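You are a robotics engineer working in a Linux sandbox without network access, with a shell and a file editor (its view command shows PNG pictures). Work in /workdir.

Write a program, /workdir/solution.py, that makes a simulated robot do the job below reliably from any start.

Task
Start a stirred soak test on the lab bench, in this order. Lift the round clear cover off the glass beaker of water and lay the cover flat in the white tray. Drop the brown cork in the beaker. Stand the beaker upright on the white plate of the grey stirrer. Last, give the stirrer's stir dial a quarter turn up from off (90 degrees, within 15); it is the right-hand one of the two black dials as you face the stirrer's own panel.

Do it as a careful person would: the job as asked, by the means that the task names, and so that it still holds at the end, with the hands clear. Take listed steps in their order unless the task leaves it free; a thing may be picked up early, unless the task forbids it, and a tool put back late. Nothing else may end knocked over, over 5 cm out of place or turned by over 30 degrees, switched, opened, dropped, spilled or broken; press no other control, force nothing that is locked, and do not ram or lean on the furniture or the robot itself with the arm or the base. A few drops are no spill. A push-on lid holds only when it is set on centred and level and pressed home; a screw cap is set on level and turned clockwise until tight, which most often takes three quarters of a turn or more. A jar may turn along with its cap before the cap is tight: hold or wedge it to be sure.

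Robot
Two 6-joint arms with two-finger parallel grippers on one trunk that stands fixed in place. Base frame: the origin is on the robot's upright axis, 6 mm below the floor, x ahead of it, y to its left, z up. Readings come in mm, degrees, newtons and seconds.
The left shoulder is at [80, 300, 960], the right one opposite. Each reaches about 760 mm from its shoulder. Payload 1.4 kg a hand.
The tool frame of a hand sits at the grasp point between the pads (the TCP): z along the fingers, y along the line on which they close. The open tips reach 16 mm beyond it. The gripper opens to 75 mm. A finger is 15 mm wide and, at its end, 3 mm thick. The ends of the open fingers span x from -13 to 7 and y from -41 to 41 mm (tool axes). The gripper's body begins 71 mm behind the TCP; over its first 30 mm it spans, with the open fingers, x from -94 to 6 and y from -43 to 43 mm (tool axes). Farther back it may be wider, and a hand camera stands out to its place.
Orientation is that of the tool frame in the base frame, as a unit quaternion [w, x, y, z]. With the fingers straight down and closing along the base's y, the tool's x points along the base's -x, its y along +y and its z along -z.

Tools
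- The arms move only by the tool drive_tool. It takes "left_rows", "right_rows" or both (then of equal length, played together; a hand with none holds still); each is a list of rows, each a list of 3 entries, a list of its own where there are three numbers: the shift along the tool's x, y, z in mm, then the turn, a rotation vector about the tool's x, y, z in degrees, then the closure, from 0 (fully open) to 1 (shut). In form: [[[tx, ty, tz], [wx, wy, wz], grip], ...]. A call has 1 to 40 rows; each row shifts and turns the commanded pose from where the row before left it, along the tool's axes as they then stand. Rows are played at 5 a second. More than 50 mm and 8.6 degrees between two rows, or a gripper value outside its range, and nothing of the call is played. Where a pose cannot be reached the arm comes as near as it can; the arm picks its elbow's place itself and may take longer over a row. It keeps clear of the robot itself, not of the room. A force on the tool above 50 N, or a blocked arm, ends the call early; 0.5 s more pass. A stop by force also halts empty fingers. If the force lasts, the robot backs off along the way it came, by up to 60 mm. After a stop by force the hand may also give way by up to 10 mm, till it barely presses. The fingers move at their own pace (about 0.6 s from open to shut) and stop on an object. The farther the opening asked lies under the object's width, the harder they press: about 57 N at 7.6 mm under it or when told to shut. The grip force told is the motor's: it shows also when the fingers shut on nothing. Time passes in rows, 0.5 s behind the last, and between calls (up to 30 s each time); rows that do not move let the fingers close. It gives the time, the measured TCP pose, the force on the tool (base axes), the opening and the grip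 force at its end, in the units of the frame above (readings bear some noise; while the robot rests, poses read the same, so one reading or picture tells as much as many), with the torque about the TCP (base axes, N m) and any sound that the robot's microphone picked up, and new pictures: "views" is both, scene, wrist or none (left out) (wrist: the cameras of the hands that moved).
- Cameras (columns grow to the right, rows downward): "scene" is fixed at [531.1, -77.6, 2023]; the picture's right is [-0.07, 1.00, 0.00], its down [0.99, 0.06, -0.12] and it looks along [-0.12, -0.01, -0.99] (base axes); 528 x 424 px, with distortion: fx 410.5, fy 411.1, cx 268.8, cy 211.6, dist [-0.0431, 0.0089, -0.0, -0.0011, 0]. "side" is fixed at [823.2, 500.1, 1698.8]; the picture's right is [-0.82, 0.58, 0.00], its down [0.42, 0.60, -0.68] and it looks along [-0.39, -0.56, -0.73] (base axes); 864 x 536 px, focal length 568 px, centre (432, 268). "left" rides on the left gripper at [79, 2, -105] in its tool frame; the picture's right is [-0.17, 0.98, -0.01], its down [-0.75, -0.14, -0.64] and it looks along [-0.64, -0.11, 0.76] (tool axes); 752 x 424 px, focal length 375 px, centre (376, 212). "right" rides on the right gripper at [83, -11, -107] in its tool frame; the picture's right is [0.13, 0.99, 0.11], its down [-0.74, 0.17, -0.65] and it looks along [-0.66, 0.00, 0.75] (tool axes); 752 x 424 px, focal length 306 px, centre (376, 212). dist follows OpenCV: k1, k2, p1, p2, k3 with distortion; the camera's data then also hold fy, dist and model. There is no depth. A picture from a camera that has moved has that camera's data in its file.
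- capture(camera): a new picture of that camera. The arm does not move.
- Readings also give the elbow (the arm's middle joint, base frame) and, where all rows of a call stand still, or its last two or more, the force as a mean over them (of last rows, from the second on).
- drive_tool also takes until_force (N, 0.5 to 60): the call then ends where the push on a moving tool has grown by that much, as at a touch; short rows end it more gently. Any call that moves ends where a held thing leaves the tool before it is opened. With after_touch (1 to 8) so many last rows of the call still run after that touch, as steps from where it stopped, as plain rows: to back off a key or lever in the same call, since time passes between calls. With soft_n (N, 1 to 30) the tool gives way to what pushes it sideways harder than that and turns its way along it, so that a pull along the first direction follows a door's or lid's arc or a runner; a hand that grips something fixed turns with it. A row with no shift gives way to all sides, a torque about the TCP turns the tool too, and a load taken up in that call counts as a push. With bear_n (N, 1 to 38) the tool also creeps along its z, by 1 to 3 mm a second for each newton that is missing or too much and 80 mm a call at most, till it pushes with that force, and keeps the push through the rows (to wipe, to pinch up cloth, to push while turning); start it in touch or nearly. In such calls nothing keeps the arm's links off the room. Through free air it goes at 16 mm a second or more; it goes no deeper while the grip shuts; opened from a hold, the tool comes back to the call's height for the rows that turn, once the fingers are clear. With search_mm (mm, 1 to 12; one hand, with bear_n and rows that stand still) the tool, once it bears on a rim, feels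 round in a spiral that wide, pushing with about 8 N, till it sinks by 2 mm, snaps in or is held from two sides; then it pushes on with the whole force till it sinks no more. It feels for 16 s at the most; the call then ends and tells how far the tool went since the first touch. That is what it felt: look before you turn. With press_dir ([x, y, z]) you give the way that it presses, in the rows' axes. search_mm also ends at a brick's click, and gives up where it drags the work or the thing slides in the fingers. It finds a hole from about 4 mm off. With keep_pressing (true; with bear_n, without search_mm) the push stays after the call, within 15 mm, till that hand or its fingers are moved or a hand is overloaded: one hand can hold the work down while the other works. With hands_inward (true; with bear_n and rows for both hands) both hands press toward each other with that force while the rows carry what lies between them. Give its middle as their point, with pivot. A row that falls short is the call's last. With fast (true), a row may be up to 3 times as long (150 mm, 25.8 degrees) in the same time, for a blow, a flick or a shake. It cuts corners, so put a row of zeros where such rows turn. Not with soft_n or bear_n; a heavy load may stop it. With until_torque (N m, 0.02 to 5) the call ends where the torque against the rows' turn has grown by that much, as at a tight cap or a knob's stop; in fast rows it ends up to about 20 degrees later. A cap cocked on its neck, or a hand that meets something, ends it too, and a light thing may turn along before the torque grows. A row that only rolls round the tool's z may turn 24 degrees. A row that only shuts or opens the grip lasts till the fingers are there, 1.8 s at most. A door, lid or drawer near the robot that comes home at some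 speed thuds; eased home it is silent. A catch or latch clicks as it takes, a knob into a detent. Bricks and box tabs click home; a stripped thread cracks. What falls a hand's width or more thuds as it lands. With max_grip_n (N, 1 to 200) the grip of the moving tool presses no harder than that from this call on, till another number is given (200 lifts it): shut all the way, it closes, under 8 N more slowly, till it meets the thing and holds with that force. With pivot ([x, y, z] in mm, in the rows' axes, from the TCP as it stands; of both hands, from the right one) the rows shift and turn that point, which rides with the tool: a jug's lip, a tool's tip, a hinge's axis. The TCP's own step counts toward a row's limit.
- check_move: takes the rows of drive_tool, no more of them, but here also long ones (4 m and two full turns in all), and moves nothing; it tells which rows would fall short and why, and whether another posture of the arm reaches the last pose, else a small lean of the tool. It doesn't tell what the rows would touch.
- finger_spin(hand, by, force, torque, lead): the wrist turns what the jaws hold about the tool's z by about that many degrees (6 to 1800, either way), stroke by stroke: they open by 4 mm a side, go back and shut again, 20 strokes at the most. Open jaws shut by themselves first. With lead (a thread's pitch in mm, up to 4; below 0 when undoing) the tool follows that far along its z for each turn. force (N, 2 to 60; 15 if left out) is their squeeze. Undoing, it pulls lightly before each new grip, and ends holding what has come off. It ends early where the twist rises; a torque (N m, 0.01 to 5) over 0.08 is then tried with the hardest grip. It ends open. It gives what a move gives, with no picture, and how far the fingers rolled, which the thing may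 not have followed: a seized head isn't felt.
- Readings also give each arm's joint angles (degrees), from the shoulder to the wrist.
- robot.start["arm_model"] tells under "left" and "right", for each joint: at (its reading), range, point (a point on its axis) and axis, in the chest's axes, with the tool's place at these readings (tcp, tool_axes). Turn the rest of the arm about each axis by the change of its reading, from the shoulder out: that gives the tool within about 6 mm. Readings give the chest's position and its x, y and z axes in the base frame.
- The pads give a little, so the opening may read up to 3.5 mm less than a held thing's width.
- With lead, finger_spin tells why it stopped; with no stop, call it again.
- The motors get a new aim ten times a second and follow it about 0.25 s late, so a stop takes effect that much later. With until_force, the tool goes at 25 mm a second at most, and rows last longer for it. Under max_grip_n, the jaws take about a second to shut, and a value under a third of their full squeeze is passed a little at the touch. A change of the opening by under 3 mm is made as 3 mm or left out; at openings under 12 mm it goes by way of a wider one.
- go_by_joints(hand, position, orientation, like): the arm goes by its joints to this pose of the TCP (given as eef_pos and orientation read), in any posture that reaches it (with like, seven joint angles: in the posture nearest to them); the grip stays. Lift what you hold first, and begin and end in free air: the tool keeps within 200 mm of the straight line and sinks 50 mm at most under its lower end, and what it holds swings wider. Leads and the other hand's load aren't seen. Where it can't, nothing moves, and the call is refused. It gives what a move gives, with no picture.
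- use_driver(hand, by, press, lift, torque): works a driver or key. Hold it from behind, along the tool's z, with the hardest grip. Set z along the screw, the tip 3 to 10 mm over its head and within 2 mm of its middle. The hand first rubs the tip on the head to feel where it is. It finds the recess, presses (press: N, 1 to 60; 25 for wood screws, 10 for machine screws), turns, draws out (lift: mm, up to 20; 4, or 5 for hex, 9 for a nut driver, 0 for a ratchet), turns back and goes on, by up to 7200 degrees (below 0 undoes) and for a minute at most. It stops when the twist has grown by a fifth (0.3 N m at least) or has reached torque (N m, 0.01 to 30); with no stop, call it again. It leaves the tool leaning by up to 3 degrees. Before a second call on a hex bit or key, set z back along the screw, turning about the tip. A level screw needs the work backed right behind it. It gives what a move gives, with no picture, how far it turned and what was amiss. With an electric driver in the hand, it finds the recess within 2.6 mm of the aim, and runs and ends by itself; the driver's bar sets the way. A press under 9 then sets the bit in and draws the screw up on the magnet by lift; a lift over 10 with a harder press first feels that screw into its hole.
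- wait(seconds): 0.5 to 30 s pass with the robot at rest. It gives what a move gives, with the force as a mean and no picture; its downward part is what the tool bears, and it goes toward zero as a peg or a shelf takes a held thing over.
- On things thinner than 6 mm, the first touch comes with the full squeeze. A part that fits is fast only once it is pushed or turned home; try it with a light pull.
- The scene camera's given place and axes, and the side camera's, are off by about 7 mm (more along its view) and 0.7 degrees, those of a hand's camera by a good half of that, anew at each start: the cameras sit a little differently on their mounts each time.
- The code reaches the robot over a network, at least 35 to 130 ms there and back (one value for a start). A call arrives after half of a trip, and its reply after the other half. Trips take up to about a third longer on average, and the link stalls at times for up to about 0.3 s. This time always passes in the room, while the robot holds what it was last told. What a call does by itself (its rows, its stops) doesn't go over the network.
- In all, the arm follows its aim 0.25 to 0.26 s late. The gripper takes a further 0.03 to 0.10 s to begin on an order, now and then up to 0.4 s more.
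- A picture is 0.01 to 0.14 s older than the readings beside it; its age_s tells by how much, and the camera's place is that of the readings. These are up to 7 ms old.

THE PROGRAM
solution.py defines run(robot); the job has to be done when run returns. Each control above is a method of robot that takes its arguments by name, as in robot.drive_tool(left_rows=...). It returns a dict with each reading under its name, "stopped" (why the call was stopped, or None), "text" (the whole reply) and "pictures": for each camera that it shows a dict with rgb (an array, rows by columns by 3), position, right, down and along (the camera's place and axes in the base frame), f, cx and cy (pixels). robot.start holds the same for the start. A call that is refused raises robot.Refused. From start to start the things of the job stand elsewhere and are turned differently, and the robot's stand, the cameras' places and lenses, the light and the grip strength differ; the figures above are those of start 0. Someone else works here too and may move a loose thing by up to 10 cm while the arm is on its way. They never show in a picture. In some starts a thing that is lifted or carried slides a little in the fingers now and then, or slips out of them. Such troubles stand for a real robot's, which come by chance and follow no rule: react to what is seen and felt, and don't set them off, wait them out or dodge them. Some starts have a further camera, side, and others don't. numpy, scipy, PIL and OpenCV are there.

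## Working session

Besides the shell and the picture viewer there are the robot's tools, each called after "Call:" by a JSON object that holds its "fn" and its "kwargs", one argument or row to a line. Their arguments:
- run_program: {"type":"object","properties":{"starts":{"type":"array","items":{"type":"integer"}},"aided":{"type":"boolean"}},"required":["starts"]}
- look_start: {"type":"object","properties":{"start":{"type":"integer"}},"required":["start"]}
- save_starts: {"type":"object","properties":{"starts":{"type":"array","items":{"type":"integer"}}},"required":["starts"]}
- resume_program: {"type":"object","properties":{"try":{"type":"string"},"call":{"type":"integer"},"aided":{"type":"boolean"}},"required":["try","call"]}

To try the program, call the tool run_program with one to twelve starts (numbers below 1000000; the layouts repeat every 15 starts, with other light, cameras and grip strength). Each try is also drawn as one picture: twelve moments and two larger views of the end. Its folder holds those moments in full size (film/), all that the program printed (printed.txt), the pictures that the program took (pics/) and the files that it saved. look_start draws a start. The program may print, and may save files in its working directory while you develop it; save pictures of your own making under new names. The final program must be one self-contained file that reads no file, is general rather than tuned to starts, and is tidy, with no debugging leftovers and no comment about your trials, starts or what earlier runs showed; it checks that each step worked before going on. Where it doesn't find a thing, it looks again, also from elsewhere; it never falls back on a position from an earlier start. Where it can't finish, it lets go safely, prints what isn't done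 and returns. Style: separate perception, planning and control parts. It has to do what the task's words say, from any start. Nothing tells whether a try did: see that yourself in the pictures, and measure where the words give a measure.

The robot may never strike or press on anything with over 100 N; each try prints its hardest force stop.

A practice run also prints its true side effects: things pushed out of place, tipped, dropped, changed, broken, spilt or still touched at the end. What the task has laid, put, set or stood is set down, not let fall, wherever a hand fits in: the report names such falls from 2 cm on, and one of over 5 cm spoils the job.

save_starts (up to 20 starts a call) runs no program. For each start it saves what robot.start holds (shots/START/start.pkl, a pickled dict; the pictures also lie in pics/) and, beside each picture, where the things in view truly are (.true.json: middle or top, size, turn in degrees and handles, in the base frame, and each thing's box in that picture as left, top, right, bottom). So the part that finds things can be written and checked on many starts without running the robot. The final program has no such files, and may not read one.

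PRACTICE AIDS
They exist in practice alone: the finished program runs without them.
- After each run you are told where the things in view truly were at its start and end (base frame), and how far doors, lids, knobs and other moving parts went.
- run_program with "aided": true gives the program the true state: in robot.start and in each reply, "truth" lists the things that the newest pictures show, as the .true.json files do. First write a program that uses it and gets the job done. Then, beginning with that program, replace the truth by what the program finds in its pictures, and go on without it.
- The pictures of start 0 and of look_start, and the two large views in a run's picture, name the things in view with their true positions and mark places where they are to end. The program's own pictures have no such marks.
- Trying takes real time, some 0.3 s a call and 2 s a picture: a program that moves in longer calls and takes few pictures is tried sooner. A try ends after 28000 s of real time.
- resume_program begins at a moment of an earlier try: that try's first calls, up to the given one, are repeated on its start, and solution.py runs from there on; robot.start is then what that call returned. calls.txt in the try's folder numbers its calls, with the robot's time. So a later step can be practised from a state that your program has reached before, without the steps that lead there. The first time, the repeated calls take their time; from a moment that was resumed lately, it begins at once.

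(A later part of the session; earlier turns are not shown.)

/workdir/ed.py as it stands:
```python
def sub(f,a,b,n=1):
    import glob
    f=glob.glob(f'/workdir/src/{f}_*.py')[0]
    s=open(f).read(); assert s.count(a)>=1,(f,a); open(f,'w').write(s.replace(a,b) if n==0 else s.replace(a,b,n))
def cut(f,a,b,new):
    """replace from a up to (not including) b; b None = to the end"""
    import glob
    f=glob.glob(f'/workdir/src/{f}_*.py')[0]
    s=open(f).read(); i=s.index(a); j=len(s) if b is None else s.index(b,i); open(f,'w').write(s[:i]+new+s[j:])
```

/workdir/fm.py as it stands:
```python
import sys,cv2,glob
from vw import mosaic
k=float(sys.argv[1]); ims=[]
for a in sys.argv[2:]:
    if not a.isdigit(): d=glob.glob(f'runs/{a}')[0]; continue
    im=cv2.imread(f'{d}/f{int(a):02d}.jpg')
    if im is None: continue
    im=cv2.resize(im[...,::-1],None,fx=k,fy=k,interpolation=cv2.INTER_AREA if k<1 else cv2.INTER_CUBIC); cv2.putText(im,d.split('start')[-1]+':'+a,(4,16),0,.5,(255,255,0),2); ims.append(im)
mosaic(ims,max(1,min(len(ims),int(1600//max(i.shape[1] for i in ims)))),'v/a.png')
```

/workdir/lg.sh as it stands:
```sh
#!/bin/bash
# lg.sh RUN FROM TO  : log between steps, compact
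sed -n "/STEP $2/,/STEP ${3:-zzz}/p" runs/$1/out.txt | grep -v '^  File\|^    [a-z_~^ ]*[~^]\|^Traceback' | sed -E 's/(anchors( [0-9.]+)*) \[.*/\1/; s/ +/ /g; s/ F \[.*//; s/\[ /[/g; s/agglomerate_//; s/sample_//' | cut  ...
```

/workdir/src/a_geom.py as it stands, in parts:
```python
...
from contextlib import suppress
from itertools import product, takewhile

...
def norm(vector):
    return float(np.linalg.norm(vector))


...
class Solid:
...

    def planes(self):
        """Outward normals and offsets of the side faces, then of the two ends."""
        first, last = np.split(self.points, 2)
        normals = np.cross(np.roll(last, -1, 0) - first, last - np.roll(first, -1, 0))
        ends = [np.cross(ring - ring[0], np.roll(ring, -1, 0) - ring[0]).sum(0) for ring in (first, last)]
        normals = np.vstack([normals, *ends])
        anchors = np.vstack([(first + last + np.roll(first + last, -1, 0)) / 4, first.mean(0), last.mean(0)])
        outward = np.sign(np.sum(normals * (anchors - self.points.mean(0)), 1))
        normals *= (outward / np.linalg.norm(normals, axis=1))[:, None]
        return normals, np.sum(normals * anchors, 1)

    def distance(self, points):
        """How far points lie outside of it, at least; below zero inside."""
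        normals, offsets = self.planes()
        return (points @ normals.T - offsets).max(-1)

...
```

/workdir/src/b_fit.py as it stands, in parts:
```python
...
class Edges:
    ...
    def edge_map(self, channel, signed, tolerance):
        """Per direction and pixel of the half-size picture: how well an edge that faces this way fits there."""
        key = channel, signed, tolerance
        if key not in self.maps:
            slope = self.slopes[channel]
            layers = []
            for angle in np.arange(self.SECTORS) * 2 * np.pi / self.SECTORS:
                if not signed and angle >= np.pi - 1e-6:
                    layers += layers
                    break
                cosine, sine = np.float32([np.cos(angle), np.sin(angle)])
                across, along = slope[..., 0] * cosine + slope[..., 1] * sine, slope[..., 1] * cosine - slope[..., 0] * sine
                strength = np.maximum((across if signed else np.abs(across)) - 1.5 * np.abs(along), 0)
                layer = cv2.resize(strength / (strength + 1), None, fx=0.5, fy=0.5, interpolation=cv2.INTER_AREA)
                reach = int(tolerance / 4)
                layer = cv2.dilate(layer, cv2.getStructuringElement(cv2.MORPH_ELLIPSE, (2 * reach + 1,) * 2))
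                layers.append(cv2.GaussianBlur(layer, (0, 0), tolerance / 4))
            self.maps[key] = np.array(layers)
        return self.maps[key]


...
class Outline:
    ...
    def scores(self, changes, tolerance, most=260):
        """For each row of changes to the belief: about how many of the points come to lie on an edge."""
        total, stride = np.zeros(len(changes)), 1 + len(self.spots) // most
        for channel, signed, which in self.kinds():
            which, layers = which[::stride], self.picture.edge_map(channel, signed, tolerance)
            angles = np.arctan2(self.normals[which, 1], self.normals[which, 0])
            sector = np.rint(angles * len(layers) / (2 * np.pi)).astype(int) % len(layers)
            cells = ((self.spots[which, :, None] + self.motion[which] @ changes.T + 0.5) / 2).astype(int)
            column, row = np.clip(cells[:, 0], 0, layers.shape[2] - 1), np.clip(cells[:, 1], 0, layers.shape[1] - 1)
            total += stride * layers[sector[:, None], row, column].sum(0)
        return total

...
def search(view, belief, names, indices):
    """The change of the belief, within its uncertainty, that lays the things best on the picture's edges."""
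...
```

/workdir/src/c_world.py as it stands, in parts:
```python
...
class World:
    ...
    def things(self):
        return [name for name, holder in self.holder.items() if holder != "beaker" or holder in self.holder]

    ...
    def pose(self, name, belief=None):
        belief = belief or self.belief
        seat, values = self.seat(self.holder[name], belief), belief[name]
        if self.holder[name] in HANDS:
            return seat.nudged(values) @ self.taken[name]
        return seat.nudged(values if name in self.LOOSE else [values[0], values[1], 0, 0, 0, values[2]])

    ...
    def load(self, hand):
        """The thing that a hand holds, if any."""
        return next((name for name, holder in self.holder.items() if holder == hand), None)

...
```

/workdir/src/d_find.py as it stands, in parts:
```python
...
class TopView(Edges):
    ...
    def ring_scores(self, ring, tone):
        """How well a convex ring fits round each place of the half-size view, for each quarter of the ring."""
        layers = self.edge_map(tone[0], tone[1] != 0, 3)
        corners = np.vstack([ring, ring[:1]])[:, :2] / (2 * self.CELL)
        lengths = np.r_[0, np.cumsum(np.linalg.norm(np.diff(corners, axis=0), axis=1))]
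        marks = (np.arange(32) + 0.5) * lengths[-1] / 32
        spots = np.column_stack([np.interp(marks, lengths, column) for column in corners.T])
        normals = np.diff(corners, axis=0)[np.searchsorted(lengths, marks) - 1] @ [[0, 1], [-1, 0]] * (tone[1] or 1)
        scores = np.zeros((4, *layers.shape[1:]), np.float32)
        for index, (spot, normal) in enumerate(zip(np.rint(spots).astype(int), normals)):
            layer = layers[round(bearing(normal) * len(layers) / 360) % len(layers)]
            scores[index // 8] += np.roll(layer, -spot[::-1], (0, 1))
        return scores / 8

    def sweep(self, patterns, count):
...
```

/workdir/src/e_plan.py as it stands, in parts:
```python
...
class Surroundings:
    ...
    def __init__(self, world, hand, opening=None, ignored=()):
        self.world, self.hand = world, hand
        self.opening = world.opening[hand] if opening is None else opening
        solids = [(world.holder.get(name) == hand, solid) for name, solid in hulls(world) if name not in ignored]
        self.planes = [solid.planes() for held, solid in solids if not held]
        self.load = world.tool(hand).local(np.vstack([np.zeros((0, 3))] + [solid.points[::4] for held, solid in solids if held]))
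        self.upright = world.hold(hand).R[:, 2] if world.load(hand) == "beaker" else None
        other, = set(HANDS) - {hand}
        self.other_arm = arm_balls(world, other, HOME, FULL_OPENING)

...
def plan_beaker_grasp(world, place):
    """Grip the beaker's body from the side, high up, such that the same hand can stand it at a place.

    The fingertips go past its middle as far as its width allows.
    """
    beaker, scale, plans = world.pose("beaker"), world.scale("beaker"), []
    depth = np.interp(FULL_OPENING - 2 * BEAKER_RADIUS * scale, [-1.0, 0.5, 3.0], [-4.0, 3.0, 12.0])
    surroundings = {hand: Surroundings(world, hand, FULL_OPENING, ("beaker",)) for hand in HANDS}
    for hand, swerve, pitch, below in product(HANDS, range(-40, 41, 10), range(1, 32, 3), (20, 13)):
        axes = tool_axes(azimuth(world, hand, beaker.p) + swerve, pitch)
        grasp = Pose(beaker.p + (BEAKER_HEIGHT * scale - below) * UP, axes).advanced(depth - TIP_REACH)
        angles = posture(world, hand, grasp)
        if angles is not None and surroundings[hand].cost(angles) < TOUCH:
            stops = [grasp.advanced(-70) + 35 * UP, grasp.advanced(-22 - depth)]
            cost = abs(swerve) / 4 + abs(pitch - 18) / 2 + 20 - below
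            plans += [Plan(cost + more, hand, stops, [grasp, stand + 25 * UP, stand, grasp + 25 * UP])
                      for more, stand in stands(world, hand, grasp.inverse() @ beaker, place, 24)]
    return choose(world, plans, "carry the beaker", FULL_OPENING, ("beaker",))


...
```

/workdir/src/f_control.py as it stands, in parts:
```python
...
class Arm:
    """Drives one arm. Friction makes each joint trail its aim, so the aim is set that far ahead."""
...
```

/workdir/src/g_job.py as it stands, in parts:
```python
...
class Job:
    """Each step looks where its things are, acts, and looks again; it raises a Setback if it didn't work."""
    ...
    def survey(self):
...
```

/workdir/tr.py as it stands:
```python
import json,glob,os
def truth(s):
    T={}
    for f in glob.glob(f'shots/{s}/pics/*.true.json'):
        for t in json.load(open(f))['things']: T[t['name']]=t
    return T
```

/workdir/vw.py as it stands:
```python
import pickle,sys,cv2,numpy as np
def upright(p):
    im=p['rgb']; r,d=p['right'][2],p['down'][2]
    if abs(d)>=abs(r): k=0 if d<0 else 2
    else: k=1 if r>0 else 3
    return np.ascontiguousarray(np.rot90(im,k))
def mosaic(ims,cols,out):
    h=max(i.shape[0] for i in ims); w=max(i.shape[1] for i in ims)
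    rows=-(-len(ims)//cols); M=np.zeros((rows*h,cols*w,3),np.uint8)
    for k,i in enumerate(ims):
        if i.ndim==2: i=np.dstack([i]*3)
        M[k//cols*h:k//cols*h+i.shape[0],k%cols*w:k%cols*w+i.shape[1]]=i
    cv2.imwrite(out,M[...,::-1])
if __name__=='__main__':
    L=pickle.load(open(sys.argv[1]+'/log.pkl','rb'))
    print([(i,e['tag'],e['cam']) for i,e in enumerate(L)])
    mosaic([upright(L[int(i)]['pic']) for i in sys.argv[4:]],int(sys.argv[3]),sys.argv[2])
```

View /workdir/v/a.png

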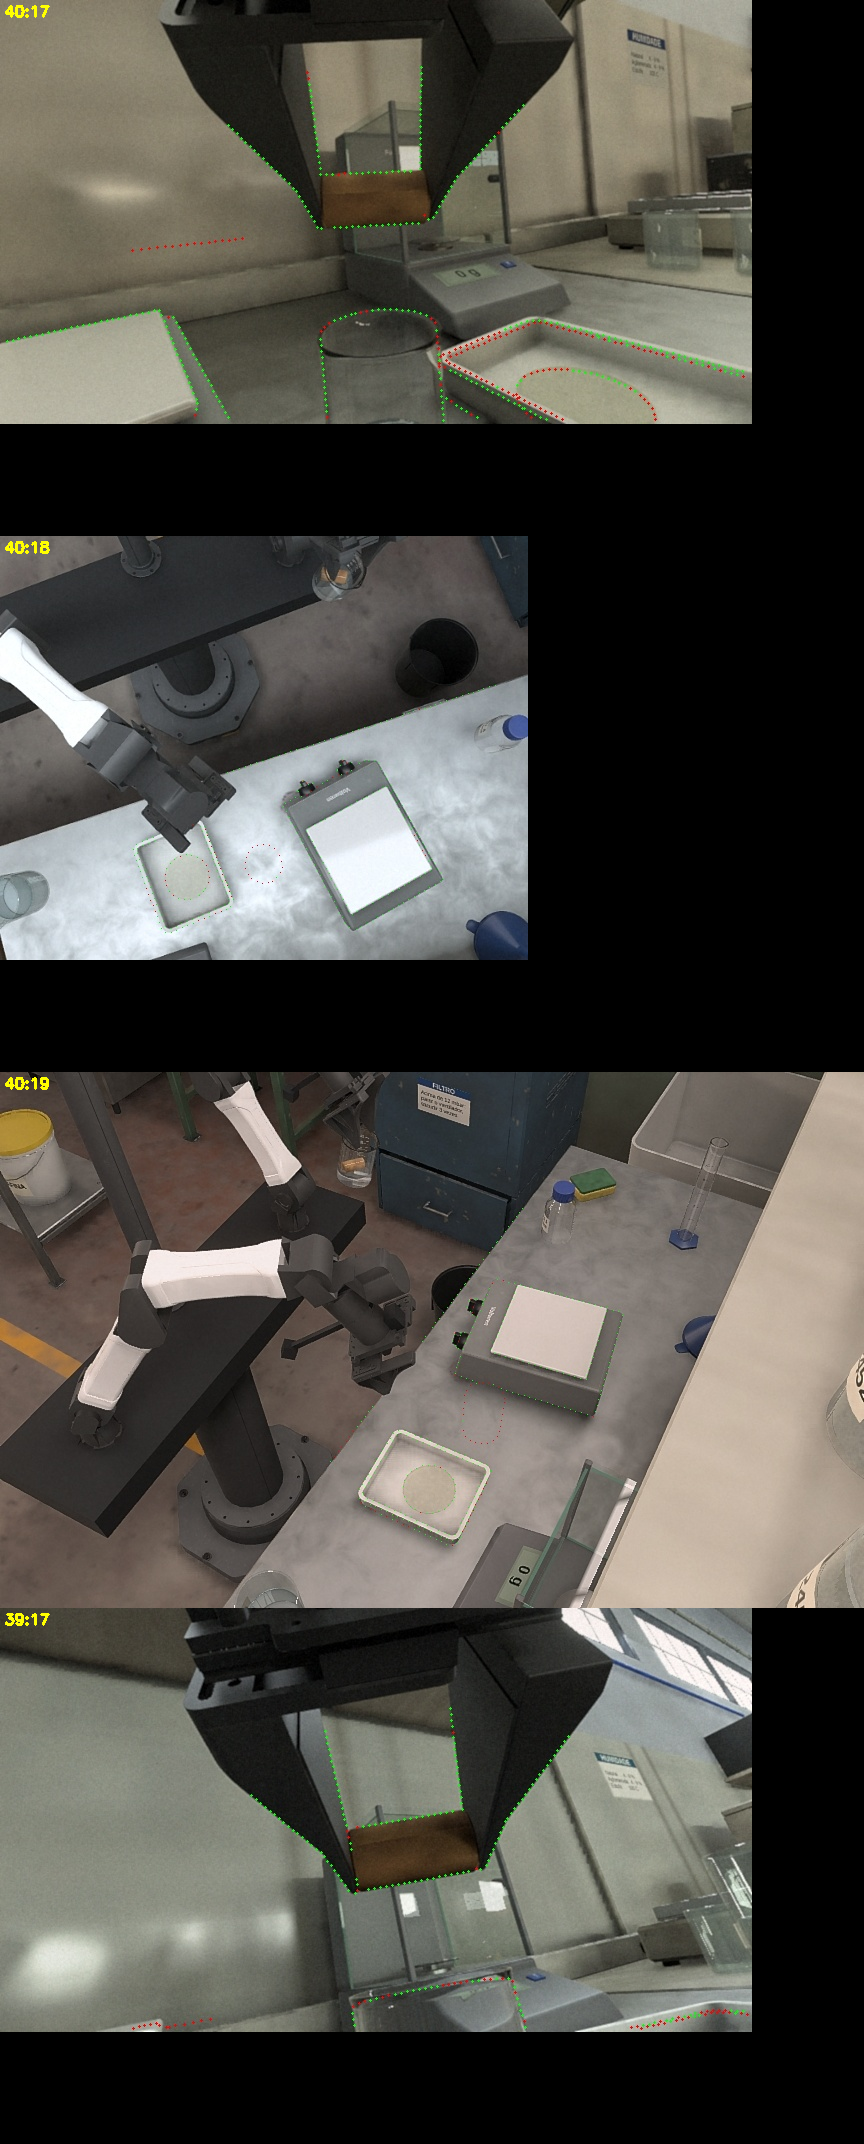

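```bash
cd /workdir && dmesg 2>/dev/null | tail -8; for d in runs/011*; do echo $d $(stat -c '%y' $d/f01.jpg $d/out.txt $d/film.png | cut -c12-19); done; ls runs/011_start30/pics; ulimit -a | grep -i 'mem\|cpu'; nproc
```

```text
runs/011_start20 07:20:15 07:27:42 00:00:00
runs/011_start30 07:21:47 07:23:47 00:00:00
runs/011_start31 07:21:08 07:28:57 00:00:00
runs/011_start32 07:22:41 07:30:05 00:00:00
runs/011_start33 07:20:10 07:27:11 00:00:00
runs/011_start34 07:22:12 07:29:45 00:00:00
runs/011_start36 07:22:29 07:30:27 00:00:00
runs/011_start37 07:21:08 07:29:38 00:00:00
runs/011_start38 07:20:28 07:27:46 00:00:00
runs/011_start39 07:21:18 07:41:00 00:00:00
runs/011_start40 07:20:22 09:23:24 00:00:00
runs/011_start41 07:22:03 07:32:41 00:00:00
000_left.json
000_left.png
000_right.json
000_right.png
000_scene.json
000_scene.png
000_side.json
000_side.png
009_scene.json
009_scene.png
010_side.json
010_side.png
011_scene.json
011_scene.png
012_side.json
012_side.png
013_left.json
013_left.png
014_right.json
014_right.png
max locked memory           (kbytes, -l) 8192
max memory size             (kbytes, -m) unlimited
cpu time                   (seconds, -t) unlimited
virtual memory              (kbytes, -v) unlimited
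2
```

```bash
cd /workdir && stat -c '%Y %n' runs/011_start40/f*.jpg | sort -n | awk '{if (p) printf "%s:%d ", substr($2,19,3), $1-p; p=$1}'; echo; grep STEP runs/011_start40/out.txt; cat > t15.py <<'E'
from dev import *
import json,resource
run=sys.argv[1]
def pic(f):
    d=json.load(open(f+'.json')); d['rgb']=cv2.imread(f+'.png')[...,::-1].copy(); return d
print(json.load(open(f'runs/{run}/pics/013_left.json')))
E
python3 t15.py 011_start30
```

```text
02.:4 03.:2 04.:2 05.:2 06.:63 07.:37 08.:16 09.:11 10.:16 11.:12 12.:24 13.:19 14.:8 15.:7 16.:17 17.:12 18.:174 19.:4 20.:5 21.:142 22.:4 23.:4 24.:22 25.:160 26.:3 27.:24 28.:319 29.:4 30.:8 31.:125 32.:4 33.:9 34.:97 35.:1 36.:7 37.:127 38.:5 39.:7 40.:154 41.:5 42.:8 43.:141 44.:3 45.:5 46.:25 47.:207 48.:6 49.:30 50.:399 51.:5 52.:10 53.:152 54.:5 55.:10 56.:111 57.:4 58.:9 59.:139 60.:5 61.:6 62.:152 63.:5 64.:9 65.:156 66.:4 67.:4 68.:20 69.:185 70.:4 71.:24 72.:331 73.:4 74.:8 75.:129 76.:4 77.:8 78.:97 79.:5 80.:8 81.:128 82.:4 83.:6 84.:141 85.:2 86.:4 87.:129 88.:4 89.:5 90.:21 91.:189 92.:4 93.:27 94.:363 95.:4 96.:9 97.:132 98.:2 99.:7 100:84 101:1 102:6 103:130 104:4 105:6 106:135 107:1 108:6 109:146 110:5 111:5 112:22 113:226 114:6 115:27 116:366 117:4 118:8 119:127 120:5 121:8 122:100 123:5 124:8 125:152 126:4 127:7 128:146 129:6 130:13 
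STEP survey call 0 real 0
STEP uncover call 12 real 83
STEP add_cork call 33 real 197
STEP regroup call 61 real 447
STEP regroup call 106 real 1685
STEP regroup call 149 real 3123
STEP regroup call 194 real 4400
STEP regroup call 239 real 5668
{'position': [134.6, 304.4, 1184.0], 'right': [0.0476, 0.9986, 0.0223], 'down': [0.2979, -0.0355, 0.9539], 'along': [0.9534, -0.0388, -0.2992], 'f': 318.0, 'cx': 376.0, 'cy': 212.0, 'age_s': 0.052}
```

```bash
cd /workdir && cat > t15.py <<'E'
from dev import *
import resource,cProfile,pstats
def rss(): return resource.getrusage(resource.RUSAGE_SELF).ru_maxrss//1024
run=sys.argv[1]; print('imports',rss())
D=pickle.load(open(f'/workdir/runs/{run}/looks.pkl','rb')); L=iter(D['looks']); print('loaded',rss())
class R:
    start=D['start']; Refused=Setback
    def capture(s,camera):
        l=next(L); assert l['cam']==camera; job.world.angles,job.world.opening=l['angles'],l['opening']; return dict(pictures={camera:l['pic']})
job=Job(R()); Arm.rise=lambda s:None; t0=time.time()
cProfile.run('job.survey()','/tmp/prof'); print('survey',rss(),time.time()-t0)
for n in job.world.things(): print(n,job.world.pose(n).p)
pstats.Stats('/tmp/prof').sort_stats('tottime').print_stats(14)
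E
python3 t15.py 011_start39 | grep -v '^$' | cut -c1-150
```

```text
imports 81
loaded 156
survey 476 42.664130449295044
stirrer [723.5  161.66 936.15]
edge [464.78 159.16 936.15]
cover [ 646.09  -40.53 1035.93]
beaker [645.86 -41.01 936.15]
tray [ 668.01 -257.1   936.15]
cork [577.34 360.43 948.54]
Tue Jan  5 09:29:45 2027    /tmp/prof
         33304551 function calls (33036041 primitive calls) in 42.661 seconds
   Ordered by: internal time
   List reduced from 336 to 14 due to restriction <14>
   ncalls  tottime  percall  cumtime  percall filename:lineno(function)
     7974    4.084    0.001   12.362    0.002 /workdir/src/d_find.py:28(ring_scores)
     1225    2.854    0.002    4.116    0.003 /workdir/src/b_fit.py:181(scores)
   562629    1.507    0.000    1.507    0.000 {method 'reduce' of 'numpy.ufunc' objects}
    43527    1.413    0.000   11.798    0.000 /workdir/src/a_geom.py:177(planes)
       25    0.979    0.039   14.484    0.579 /workdir/src/d_find.py:42(sweep)
    40467    0.924    0.000   12.375    0.000 /workdir/src/a_geom.py:193(hides)
   152380    0.876    0.000    0.876    0.000 {Rodrigues}
    10155    0.781    0.000    0.993    0.000 /workdir/src/b_fit.py:25(edge_map)
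      780    0.744    0.001   21.523    0.028 /workdir/src/b_fit.py:136(__init__)
```

```bash
cd /workdir && cat > /tmp/e1.py <<'E'
import sys; sys.path.insert(0,'/workdir')
from ed import *
sub('a','from itertools import','from functools import cached_property\nfrom itertools import')
sub('a','    def planes(self):','    @cached_property\n    def planes(self):')
sub('a','self.planes()','self.planes',0)
sub('e','solid.planes()','solid.planes',0)
sub('b','how well an edge that faces this way fits there."""','how well an edge that faces this way fits there, 0 to 255."""')
sub('b','layers.append(cv2.GaussianBlur(layer, (0, 0), tolerance / 4))','layers.append(cv2.convertScaleAbs(cv2.GaussianBlur(layer, (0, 0), tolerance / 4), alpha=255))')
sub('b','total += stride * layers[sector[:, None], row, column].sum(0)','total += stride / 255 * layers[sector[:, None], row, column].sum(0)')
sub('d','scores = np.zeros((4, *layers.shape[1:]), np.float32)','scores = np.zeros((4, *layers.shape[1:]), np.uint16)')
sub('d','''        return scores / 8
''','''        return scores.astype(np.float32)
''')
E
python3 /tmp/e1.py; grep -n 'planes()' *.py src/*.py; python3 t15.py 011_start39 | grep -v '^$' | sed 's#/nix.*/##' | cut -c1-150
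```

```text
solution.py:190:        normals, offsets = self.planes()
solution.py:194:        normals, offsets = self.planes()
solution.py:202:        normals, offsets = self.planes()
solution.py:1117:        self.planes = [solid.planes() for held, solid in solids if not held]
imports 80
loaded 156
survey 353 30.703375339508057
stirrer [723.51 161.65 936.13]
edge [464.8  159.16 936.13]
cover [ 646.13  -40.57 1035.91]
beaker [645.9  -41.08 936.13]
tray [ 668.04 -257.1   936.13]
cork [577.34 360.43 948.53]
Tue Jan  5 09:30:25 2027    /tmp/prof
         20544824 function calls (20450221 primitive calls) in 30.700 seconds
   Ordered by: internal time
   List reduced from 338 to 14 due to restriction <14>
   ncalls  tottime  percall  cumtime  percall filename:lineno(function)
   319368    4.033    0.000    4.903    0.000 numeric.py:1219(roll)
     7974    2.895    0.000    8.974    0.001 /workdir/src/d_find.py:28(ring_scores)
     1215    2.822    0.002    4.152    0.003 /workdir/src/b_fit.py:181(scores)
   317004    1.151    0.000    1.151    0.000 {method 'reduce' of 'numpy.ufunc' objects}
       25    0.859    0.034   10.847    0.434 /workdir/src/d_find.py:42(sweep)
   150984    0.854    0.000    0.854    0.000 {Rodrigues}
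    40420    0.836    0.000    4.507    0.000 /workdir/src/a_geom.py:195(hides)
    10145    0.809    0.000    1.009    0.000 /workdir/src/b_fit.py:25(edge_map)
   550488    0.756    0.000    1.260    0.000 numeric.py:1420(normalize_axis_tuple)
      780    0.700    0.001   13.179    0.017 /workdir/src/b_fit.py:136(__init__)
   164986    0.507    0.000    0.705    0.000 /workdir/src/a_geom.py:66(__matmul__)
   255169    0.505    0.000    0.505    0.000 /workdir/src/a_geom.py:43(bearing)
   108746    0.500    0.000    0.500    0.000 {method 'astype' of 'numpy.ndarray' objects}
   101281    0.496    0.000    1.171    0.000 _shape_base_impl.py:749(array_split)
```

```bash
cd /workdir && W=150 ./lg.sh 011_start39 regroup | grep -v 'anchors\|lead\|zero\| n[0-9]* at\|PLAN look\|PIC.*t [0-9]*$\|GRIP 75' | head -40; grep -A9 'seen cover.*tray' runs/011_start39/out.txt | grep lead | head -9;  W=150 ./lg.sh 011_start40 regroup | grep  'seen' | head -14
```

```text
STEP regroup call 61 real 375
 SETBACK no hand has the reach and the room to draw back
 seen stirrer True 0.77 bench [722.6 162.3 934.6] tilt 0.0 moved [-0.1 0.3 0.1] dials [-0.]
 seen tray 0.66 bench [666.4 -256.5 934.5] tilt 0.0 moved [0.7 1.3 -0.1] [67.7 187.4 129.3 29.7]
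 seen beaker 0.52 bench [573.2 -22.7 934.5] tilt 0.0 moved [-71.5 17.5 -0. ] dia 73.7
 seen cover 0.5 tray [669. -255.3 938.7] tilt 0.0 moved [0. 1.5 0. ]
 seen cork 0.36 bench [557.9 710. 946.8] tilt 0.0 moved [559.5 710. 11.2]
 seen cork 0.38 tray [544.2 729.1 951.1] tilt 0.0 moved [-13.6 19. 4.2]
STEP add_cork call 74 real 486
 PLAN take the cork left c24 y-6 p35 r0 0.3s
 l GRIP 64.0 -> 64.0 0.1 shift [-0. -0. 0.]
 seen cork True 0.66 0.66 0.66 tray [543.8 730.7 951.1] tilt 0.0 moved [-0.4 1.6 0. ] in tool [24.5 -0.4 90.2]
 seen cork True 0.36 0.67 0.67 tray [541.1 723.3 951.5] tilt 0.0 moved [-2.7 -7.5 0.4] in tool [0.2 -1.2 30.2]
 l GRIP 0.0 -> 0.0 57.3 shift [1.4 1.6 0.9]
 l GRIP 64.0 -> 64.0 0.1 shift [-0.9 -1. -1. ]
 SETBACK the fingers missed the cork
STEP regroup call 91 real 536
 PLAN draw back left c5 y-10 p35 r-0 0.0s
 seen stirrer True 0.76 bench [722.2 162.8 935. ] tilt 0.0 moved [-0. 0.2 0.1] dials [-0.]
 seen tray 0.66 bench [666.1 -255.9 935. ] tilt 0.0 moved [0.2 -0. -0. ] [67.7 187.1 129.2 29.8]
 seen beaker 0.52 bench [572.9 -22.6 934.9] tilt 0.0 moved [0. -0.4 -0. ] dia 73.6
 seen cover 0.5 tray [668.7 -254.8 939.1] tilt 0.0 moved [0.1 -0.1 0. ]
 seen cork 0.43 bench [575.2 703.5 947.2] tilt 0.0 moved [34. -20.4 -4.4]
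 PIC 34 scene call 103 t 264 sponge [600, 743, 952] None
 seen cork 0.41 bench [563.8 725.2 947.4] tilt 0.0 moved [-11.4 21.6 0.1]
STEP add_cork call 105 real 634
 PLAN take the cork left c38 y-12 p30 r0 0.9s
 l GRIP 64.0 -> 64.0 0.0 shift [0.4 0.6 0.5]
 seen cork True 0.25 0.27 0.39 0.16 0.15 0.25 bench [582.9 713.7 947.4] tilt 0.0 moved [19.1 -11.6 0. ] in tool [22.3 -18. 97.1]
 PLAN take the cork left c84 y-18 p30 r0 1.5s
 l GRIP 64.0 -> 64.0 0.1 shift [0. 0. 0.]
 seen cork True 0.37 0.36 0.36 0.20 0.17 0.26 bench [582.4 713.6 947.4] tilt 0.0 moved [-0.5 -0.1 -0. ] in tool [25.6 1. 83. ]
 PIC 39 left call 113 t 282 sponge [603, 743, 952] None
 seen cork True 0.01 0.37 0.37 0.05 bench [606.7 713.9 947.4] tilt 0.0 moved [24.3 0.3 0. ] in tool [-1.6 -9.2 61.3]
 SETBACK no hand has the reach and the room to take the cork
STEP regroup call 113 real 664
 PLAN draw back left c9 y-21 p30 r0 0.0s
 seen stirrer True 0.77 bench [722.1 163.4 935.3] tilt 0.0 moved [-0. 0.1 0. ] dials [-0.]
 seen tray 0.67 bench [665.9 -255.3 935.2] tilt 0.0 moved [0.1 -0. -0. ] [67.7 187.1 129.1 29.9]
 seen beaker 0.51 bench [572.2 -21.4 935.2] tilt 0.0 moved [-0.4 0.6 -0. ] dia 73.6
       lead left [557.9 710.  946.8] 0.60 0.21 -> 0.36
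       lead scene [981.6 625.9 946.8] 0.37 0.00 0.00 -> 0.12
       lead left [546.4 694.3 946.8] 0.25 0.19 -> 0.20
       lead scene [619.  739.9 946.8] 0.24 0.00 -> 0.11
       lead scene [566.2 -18.8 946.8] 0.00 0.00 0.00 -> 0.00
       lead side [561.2 -48.8 946.8] 0.00 0.00 0.01 0.00 -> 0.00
       lead side [556.2 -68.8 946.8] 0.00 0.00 0.00 0.00 -> 0.00
       lead side [566.2 -28.8 946.8] 0.00 0.00 0.00 0.00 -> 0.00
       lead scene [604.7 716.7 951. ] 0.24 0.05 -> 0.13
 seen stirrer True 0.84 bench [684.7 198.4 853.6] tilt 0.0 moved [-0.1 0.1 0. ] dials [-0.]
 seen tray 0.74 bench [606. -141.6 853.9] tilt 0.0 moved [-0.5 0.6 0.3] [1. 164.4 130. 28.4]
 seen beaker 0.27 bench [523.1 -434. 853.9] tilt 0.0 moved [-116.2 -445. 0. ] dia 67.3
 seen beaker 0.39 bench [533.1 -435.5 854. ] tilt 0.0 moved [10.2 -1.8 -0. ] dia 67.3
 seen cover 0.61 tray [611.6 -139.2 857.6] tilt 0.0 moved [-0.7 -0.2 -0.3]
 seen cork 0.32 tray [572.7 672.1 868.8] tilt 0.0 moved [573.5 672.2 13.7]
 seen cork 0.26 plate [653.3 582.4 961.7] tilt 0.0 moved [80.9 -89.8 92.7]
 seen cork 0.29 bench [630.1 711.3 865. ] tilt 0.0 moved [-23. 128.3 -96.6]
 seen cork 0.32 bench [581.3 679.8 864.9] tilt 0.0 moved [-48.5 -31.8 -0. ]
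 seen cork 0.29 bench [594.9 673.9 865.1] tilt 0.0 moved [13.9 -5.7 0. ]
 seen cork 0.26 plate [651.7 583.1 961.7] tilt 0.0 moved [57. -91.1 96.6]
 SETBACK the cork is nowhere to be seen
 seen stirrer True 0.84 bench [683.1 199.5 853.9] tilt 0.0 moved [-0. 0. -0.] dials [-0.]
 seen tray 0.74 bench [604.8 -140.9 854.1] tilt 0.0 moved [-0. -0.1 0.2] [91. 130.1 164.3 28.5]
```

```bash
cd /workdir && cat > ev.py <<'E'
"""notable events in runs: ev.py GLOB"""
import sys,glob,re,numpy as np
for d in sorted(glob.glob('runs/'+sys.argv[1])):
    out=[]; pic=''
    for l in open(d+'/out.txt'):
        if 'PIC' in l: pic=l.split()[1]
        m=re.search(r'seen (\w+) (True|False) ([\d. ]+) (\w+) .*moved \[([^\]]*)\]',l)
        if m:
            v=np.array(m.group(5).split(),float); r=[float(x) for x in m.group(3).split()]
            if np.linalg.norm(v)>(float(sys.argv[2]) if len(sys.argv)>2 else 8) or m.group(2)=='False' or max(r)<.42: out.append(f"p{pic}:{m.group(1)}/{m.group(4)} {r[0]:.2f}>{max(r):.2f} {v.round().astype(int).tolist()}".replace(', ',','))
        if 'SETBACK' in l and 'carry the beaker' not in l: out.append('SB:'+l.strip()[8:40])
        if 'STEP regroup' in l and len(sys.argv)<4: break
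    print(d[5:],' | '.join(out))
E
python3 ev.py '01[01]*'
```

```text
010_start11 
010_start16 
010_start20 p11:cover/right 0.39>0.81 [41,-54,-33] | p12:cover/right 0.72>0.72 [-8,5,4] | p13:cover/tray 0.16>0.30 [0,0,0] | SB:the cover isn't where it was
010_start21 
010_start24 p21:beaker/bench 0.16>0.55 [-4,19,0] | p22:beaker/bench 0.29>0.61 [8,4,0] | p23:beaker/bench 0.41>0.71 [-38,11,0]
010_start29 
011_start20 
011_start30 
011_start31 
011_start32 
011_start33 
011_start34 
011_start36 
011_start37 p21:beaker/bench 0.61>0.73 [-9,0,0]
011_start38 
011_start39 SB:the cork isn't in the beaker
011_start40 p17:beaker/bench 0.43>0.66 [9,-6,0] | SB:the cork isn't in the beaker
011_start41 p30:beaker/bench 0.34>0.37 [0,0,0] | p33:beaker/left 0.62>0.74 [4,-7,5]
```

```bash
cd /workdir && W=150 ./lg.sh 010_start24 add_cork turn_dial | sed -n '/hold the cork/,$p' | grep -v 'anchors\|zero' | head -40; python3 fm.py 0.7 010_start24 21 22 23 011_start41 30 33 011_start37 21
```

```text
 PLAN hold the cork over the beaker left c23 y0 p20 r0 0.0s
 l n34 at [596.8 -15.1 1090.6] miss [-1.9 -0.3 2.7]
 PIC 17 left call 50 t 119 cork [602, -18, 1088] 87
 seen cork True 0.69 0.85 0.86 left [608.7 -20.4 1088.7] tilt 44.8 moved [4.3 -2.5 1.8] in tool [-4.4 0.5 12.4]
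 seen beaker True 0.72 bench [646.3 -42.2 932.3] tilt 0.0 moved [-0.2 0.2 0.1] in tool [128. 1.1 106.9] dia 73.9
 l n12 at [634.1 -35.1 1053.9] miss [-0.5 1. 4.8]
 l n2 at [636.2 -34.3 1047.2] miss [1.5 1.6 -1.7]
 l GRIP 64.0 -> 61.2 0.0 shift [-0.8 -1. 0.3]
 l n7 at [593.3 -11.4 1063.4] miss [-0.8 0.9 -22.7]
 PLAN look at the bench right c18 y-1 p55 r0 0.0s
 l n20 at [267.2 297.9 1151.9] miss [2.9 -1.1 9.8]
 r n14 at [475.4 -111.6 1090.6] miss [3.2 -2.4 -3.5]
 r GRIP 75.0 -> 74.6 0.0 shift [0.5 -1.4 -0. ]
 PIC 18 scene call 59 t 141 cork [610, -13, 963] 90 lab_beaker [606, -11, 986] 0
 PIC 19 side call 60 t 141
 PIC 20 right call 61 t 141
 afloat True
STEP move_beaker call 61 real 353
 PLAN carry the beaker left c46 y20 p16 r0 1.7s
 PLAN carry the beaker left c46 y20 p16 r0 1.7s
 r n14 at [260.7 -301.4 1147.8] miss [-2.6 1.4 3.6]
 l GRIP 75.0 -> 75.0 0.1 shift [0. -0.2 0. ]
 l n20 at [573.5 -25.8 1070.5] miss [4. 3. -6.5]
 PIC 21 left call 66 t 158
 seen beaker True 0.16 0.55 0.38 bench [642.2 -23.4 932.3] tilt 0.0 moved [-4. 19.1 -0. ] in tool [110.8 12.1 104.4] dia 73.9
 PLAN carry the beaker left c50 y30 p16 r0 1.3s
 l GRIP 75.0 -> 75.0 0.0 shift [0. 0.1 0.2]
 l n2 at [564.3 -25.4 1078.4] miss [-0. -0.5 1. ]
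 PIC 22 left call 69 t 164
 seen beaker True 0.29 0.61 0.57 bench [650.4 -19. 932.3] tilt 0.0 moved [8.1 4.3 0. ] in tool [116.9 4.7 122.4] dia 73.9
 l n7 at [614.7 -19. 1038.3] miss [0.8 0.7 7.9]
 PIC 23 left call 71 t 167 lab_beaker [608, -10, 986] 0
 seen beaker True 0.41 0.41 0.40 0.71 0.31 0.25 0.30 0.69 bench [612. -8.9 932.4] tilt 0.0 moved [-38. 10.6 0. ] in tool [103.8 11.7 25.5] dia 73.9
 PLAN carry the beaker left c48 y30 p16 r0 1.2s
 l GRIP 75.0 -> 75.0 0.1 shift [-0. 0. -0.1]
 l n11 at [535.5 -10.8 1066.9] miss [1. -1.2 -10. ]
 PIC 24 left call 74 t 175
 seen beaker True 0.71 bench [611.6 -9.3 932.4] tilt 0.0 moved [-0.4 -0.5 -0. ] in tool [105.6 -1.1 111.2] dia 73.9
 l n6 at [574.6 -7.8 1033.4] miss [-0.4 2.1 3.1]
 PIC 25 left call 76 t 178
```

View /workdir/v/a.png

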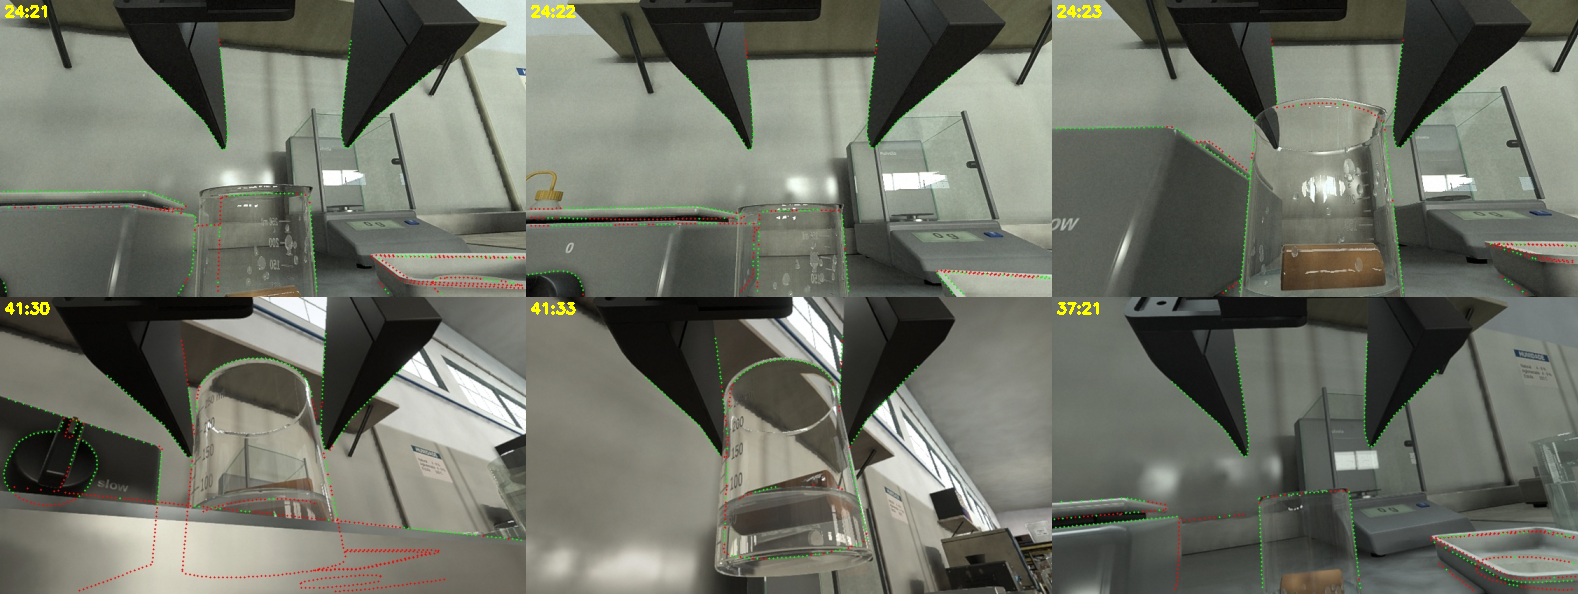

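```bash
cd /workdir && cat > t16.py <<'E'
from dev import *
for run in sorted(glob.glob('runs/'+sys.argv[1])):
    if not os.path.exists(run+'/looks.pkl'): continue
    D=pickle.load(open(run+'/looks.pkl','rb')); seen={}; out=[]
    for n,T in [(0,D['start'].get('truth'))]+[(l['n'],l['truth']) for l in D['looks']]:
        for t in T or []:
            if 'centre' in t and t['name'] in ('sample pot lid', 'lab beaker', 'agglomerate cork', 'weighing tray','stirrer plate','water jug','lab bottle'):
                c=np.array(t['centre']); o=seen.setdefault(t['name'],c)
                if o is not None and norm(c-o)>3: out.append(f"p{n} {t['name'].split()[-1]} {(c-o).astype(int).tolist()}"); seen[t['name']]=None
    print(run[5:],*out,sep=' | ')
E
python3 t16.py '0[01][0-9]*' 2>&1 | tail -28
```

```text
006_start10 | p6 lid [0, 1, 35] | p15 cork [-1, 0, 35]
007_start0
007_start12 | p5 lid [0, -1, 28] | p11 cork [-3, -1, 36] | p18 beaker [-4, 3, 1]
007_start3 | p5 lid [0, 6, 44]
008_start0
008_start11
008_start3
009_start0 | p10 lid [-1, -1, 41] | p16 cork [-32, 4, 79] | p18 beaker [-4, 3, 0]
009_start11 | p10 lid [0, 1, 37] | p16 cork [-30, 2, 85] | p18 beaker [-3, -8, 0]
009_start3 | p10 lid [-2, 1, 44] | p15 cork [-48, 29, 45] | p22 beaker [4, -3, 0]
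010_start11 | p10 lid [0, 1, 35] | p16 cork [-33, 3, 74] | p24 beaker [-3, -2, 5]
010_start16 | p10 lid [-1, 0, 36] | p16 cork [-44, 6, 67] | p24 beaker [-3, 1, 3]
010_start20 | p10 lid [1, 3, 37] | p13 tray [-38, 16, 0]
010_start21 | p10 lid [0, 0, 34] | p16 cork [-43, 2, 67] | p24 beaker [-1, -1, 8]
010_start24 | p10 lid [0, -1, 38] | p16 cork [-36, -4, 75] | p18 beaker [-40, 29, 0]
010_start29 | p10 lid [0, 0, 40] | p15 cork [-53, 34, 64] | p24 beaker [0, -2, 10]
011_start20 | p10 lid [-1, 1, 39] | p15 cork [-46, 28, 50] | p23 beaker [-2, -2, 5]
011_start31 | p10 lid [0, -1, 39] | p16 cork [-41, 5, 71] | p24 beaker [-3, -2, 4]
011_start32 | p10 lid [1, 1, 30] | p16 cork [-25, -5, 80] | p24 beaker [-1, 0, 7]
011_start33 | p10 lid [-2, -1, 36] | p15 cork [-50, 21, 42] | p23 beaker [3, 0, 1]
011_start34 | p10 lid [0, 0, 37] | p16 cork [-20, -3, 88] | p24 beaker [-2, 2, 6]
011_start36 | p10 lid [1, 0, 36] | p16 cork [-47, -3, 65] | p24 beaker [0, 2, 5]
011_start37 | p10 lid [-2, 1, 38] | p16 cork [-22, -3, 81] | p24 beaker [1, -1, 10]
011_start38 | p10 lid [-1, -1, 40] | p15 cork [-52, 25, 43] | p23 beaker [-2, 1, 7]
011_start39 | p10 lid [1, 0, 38] | p16 cork [-33, -4, 78] | p18 beaker [-73, 18, 0]
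011_start40 | p10 lid [0, -1, 34] | p16 cork [-31, -2, 76] | p18 beaker [-392, 287, 198]
011_start41 | p10 lid [-2, 1, 37] | p16 cork [-34, 4, 73] | p24 beaker [1, -2, 5]
```

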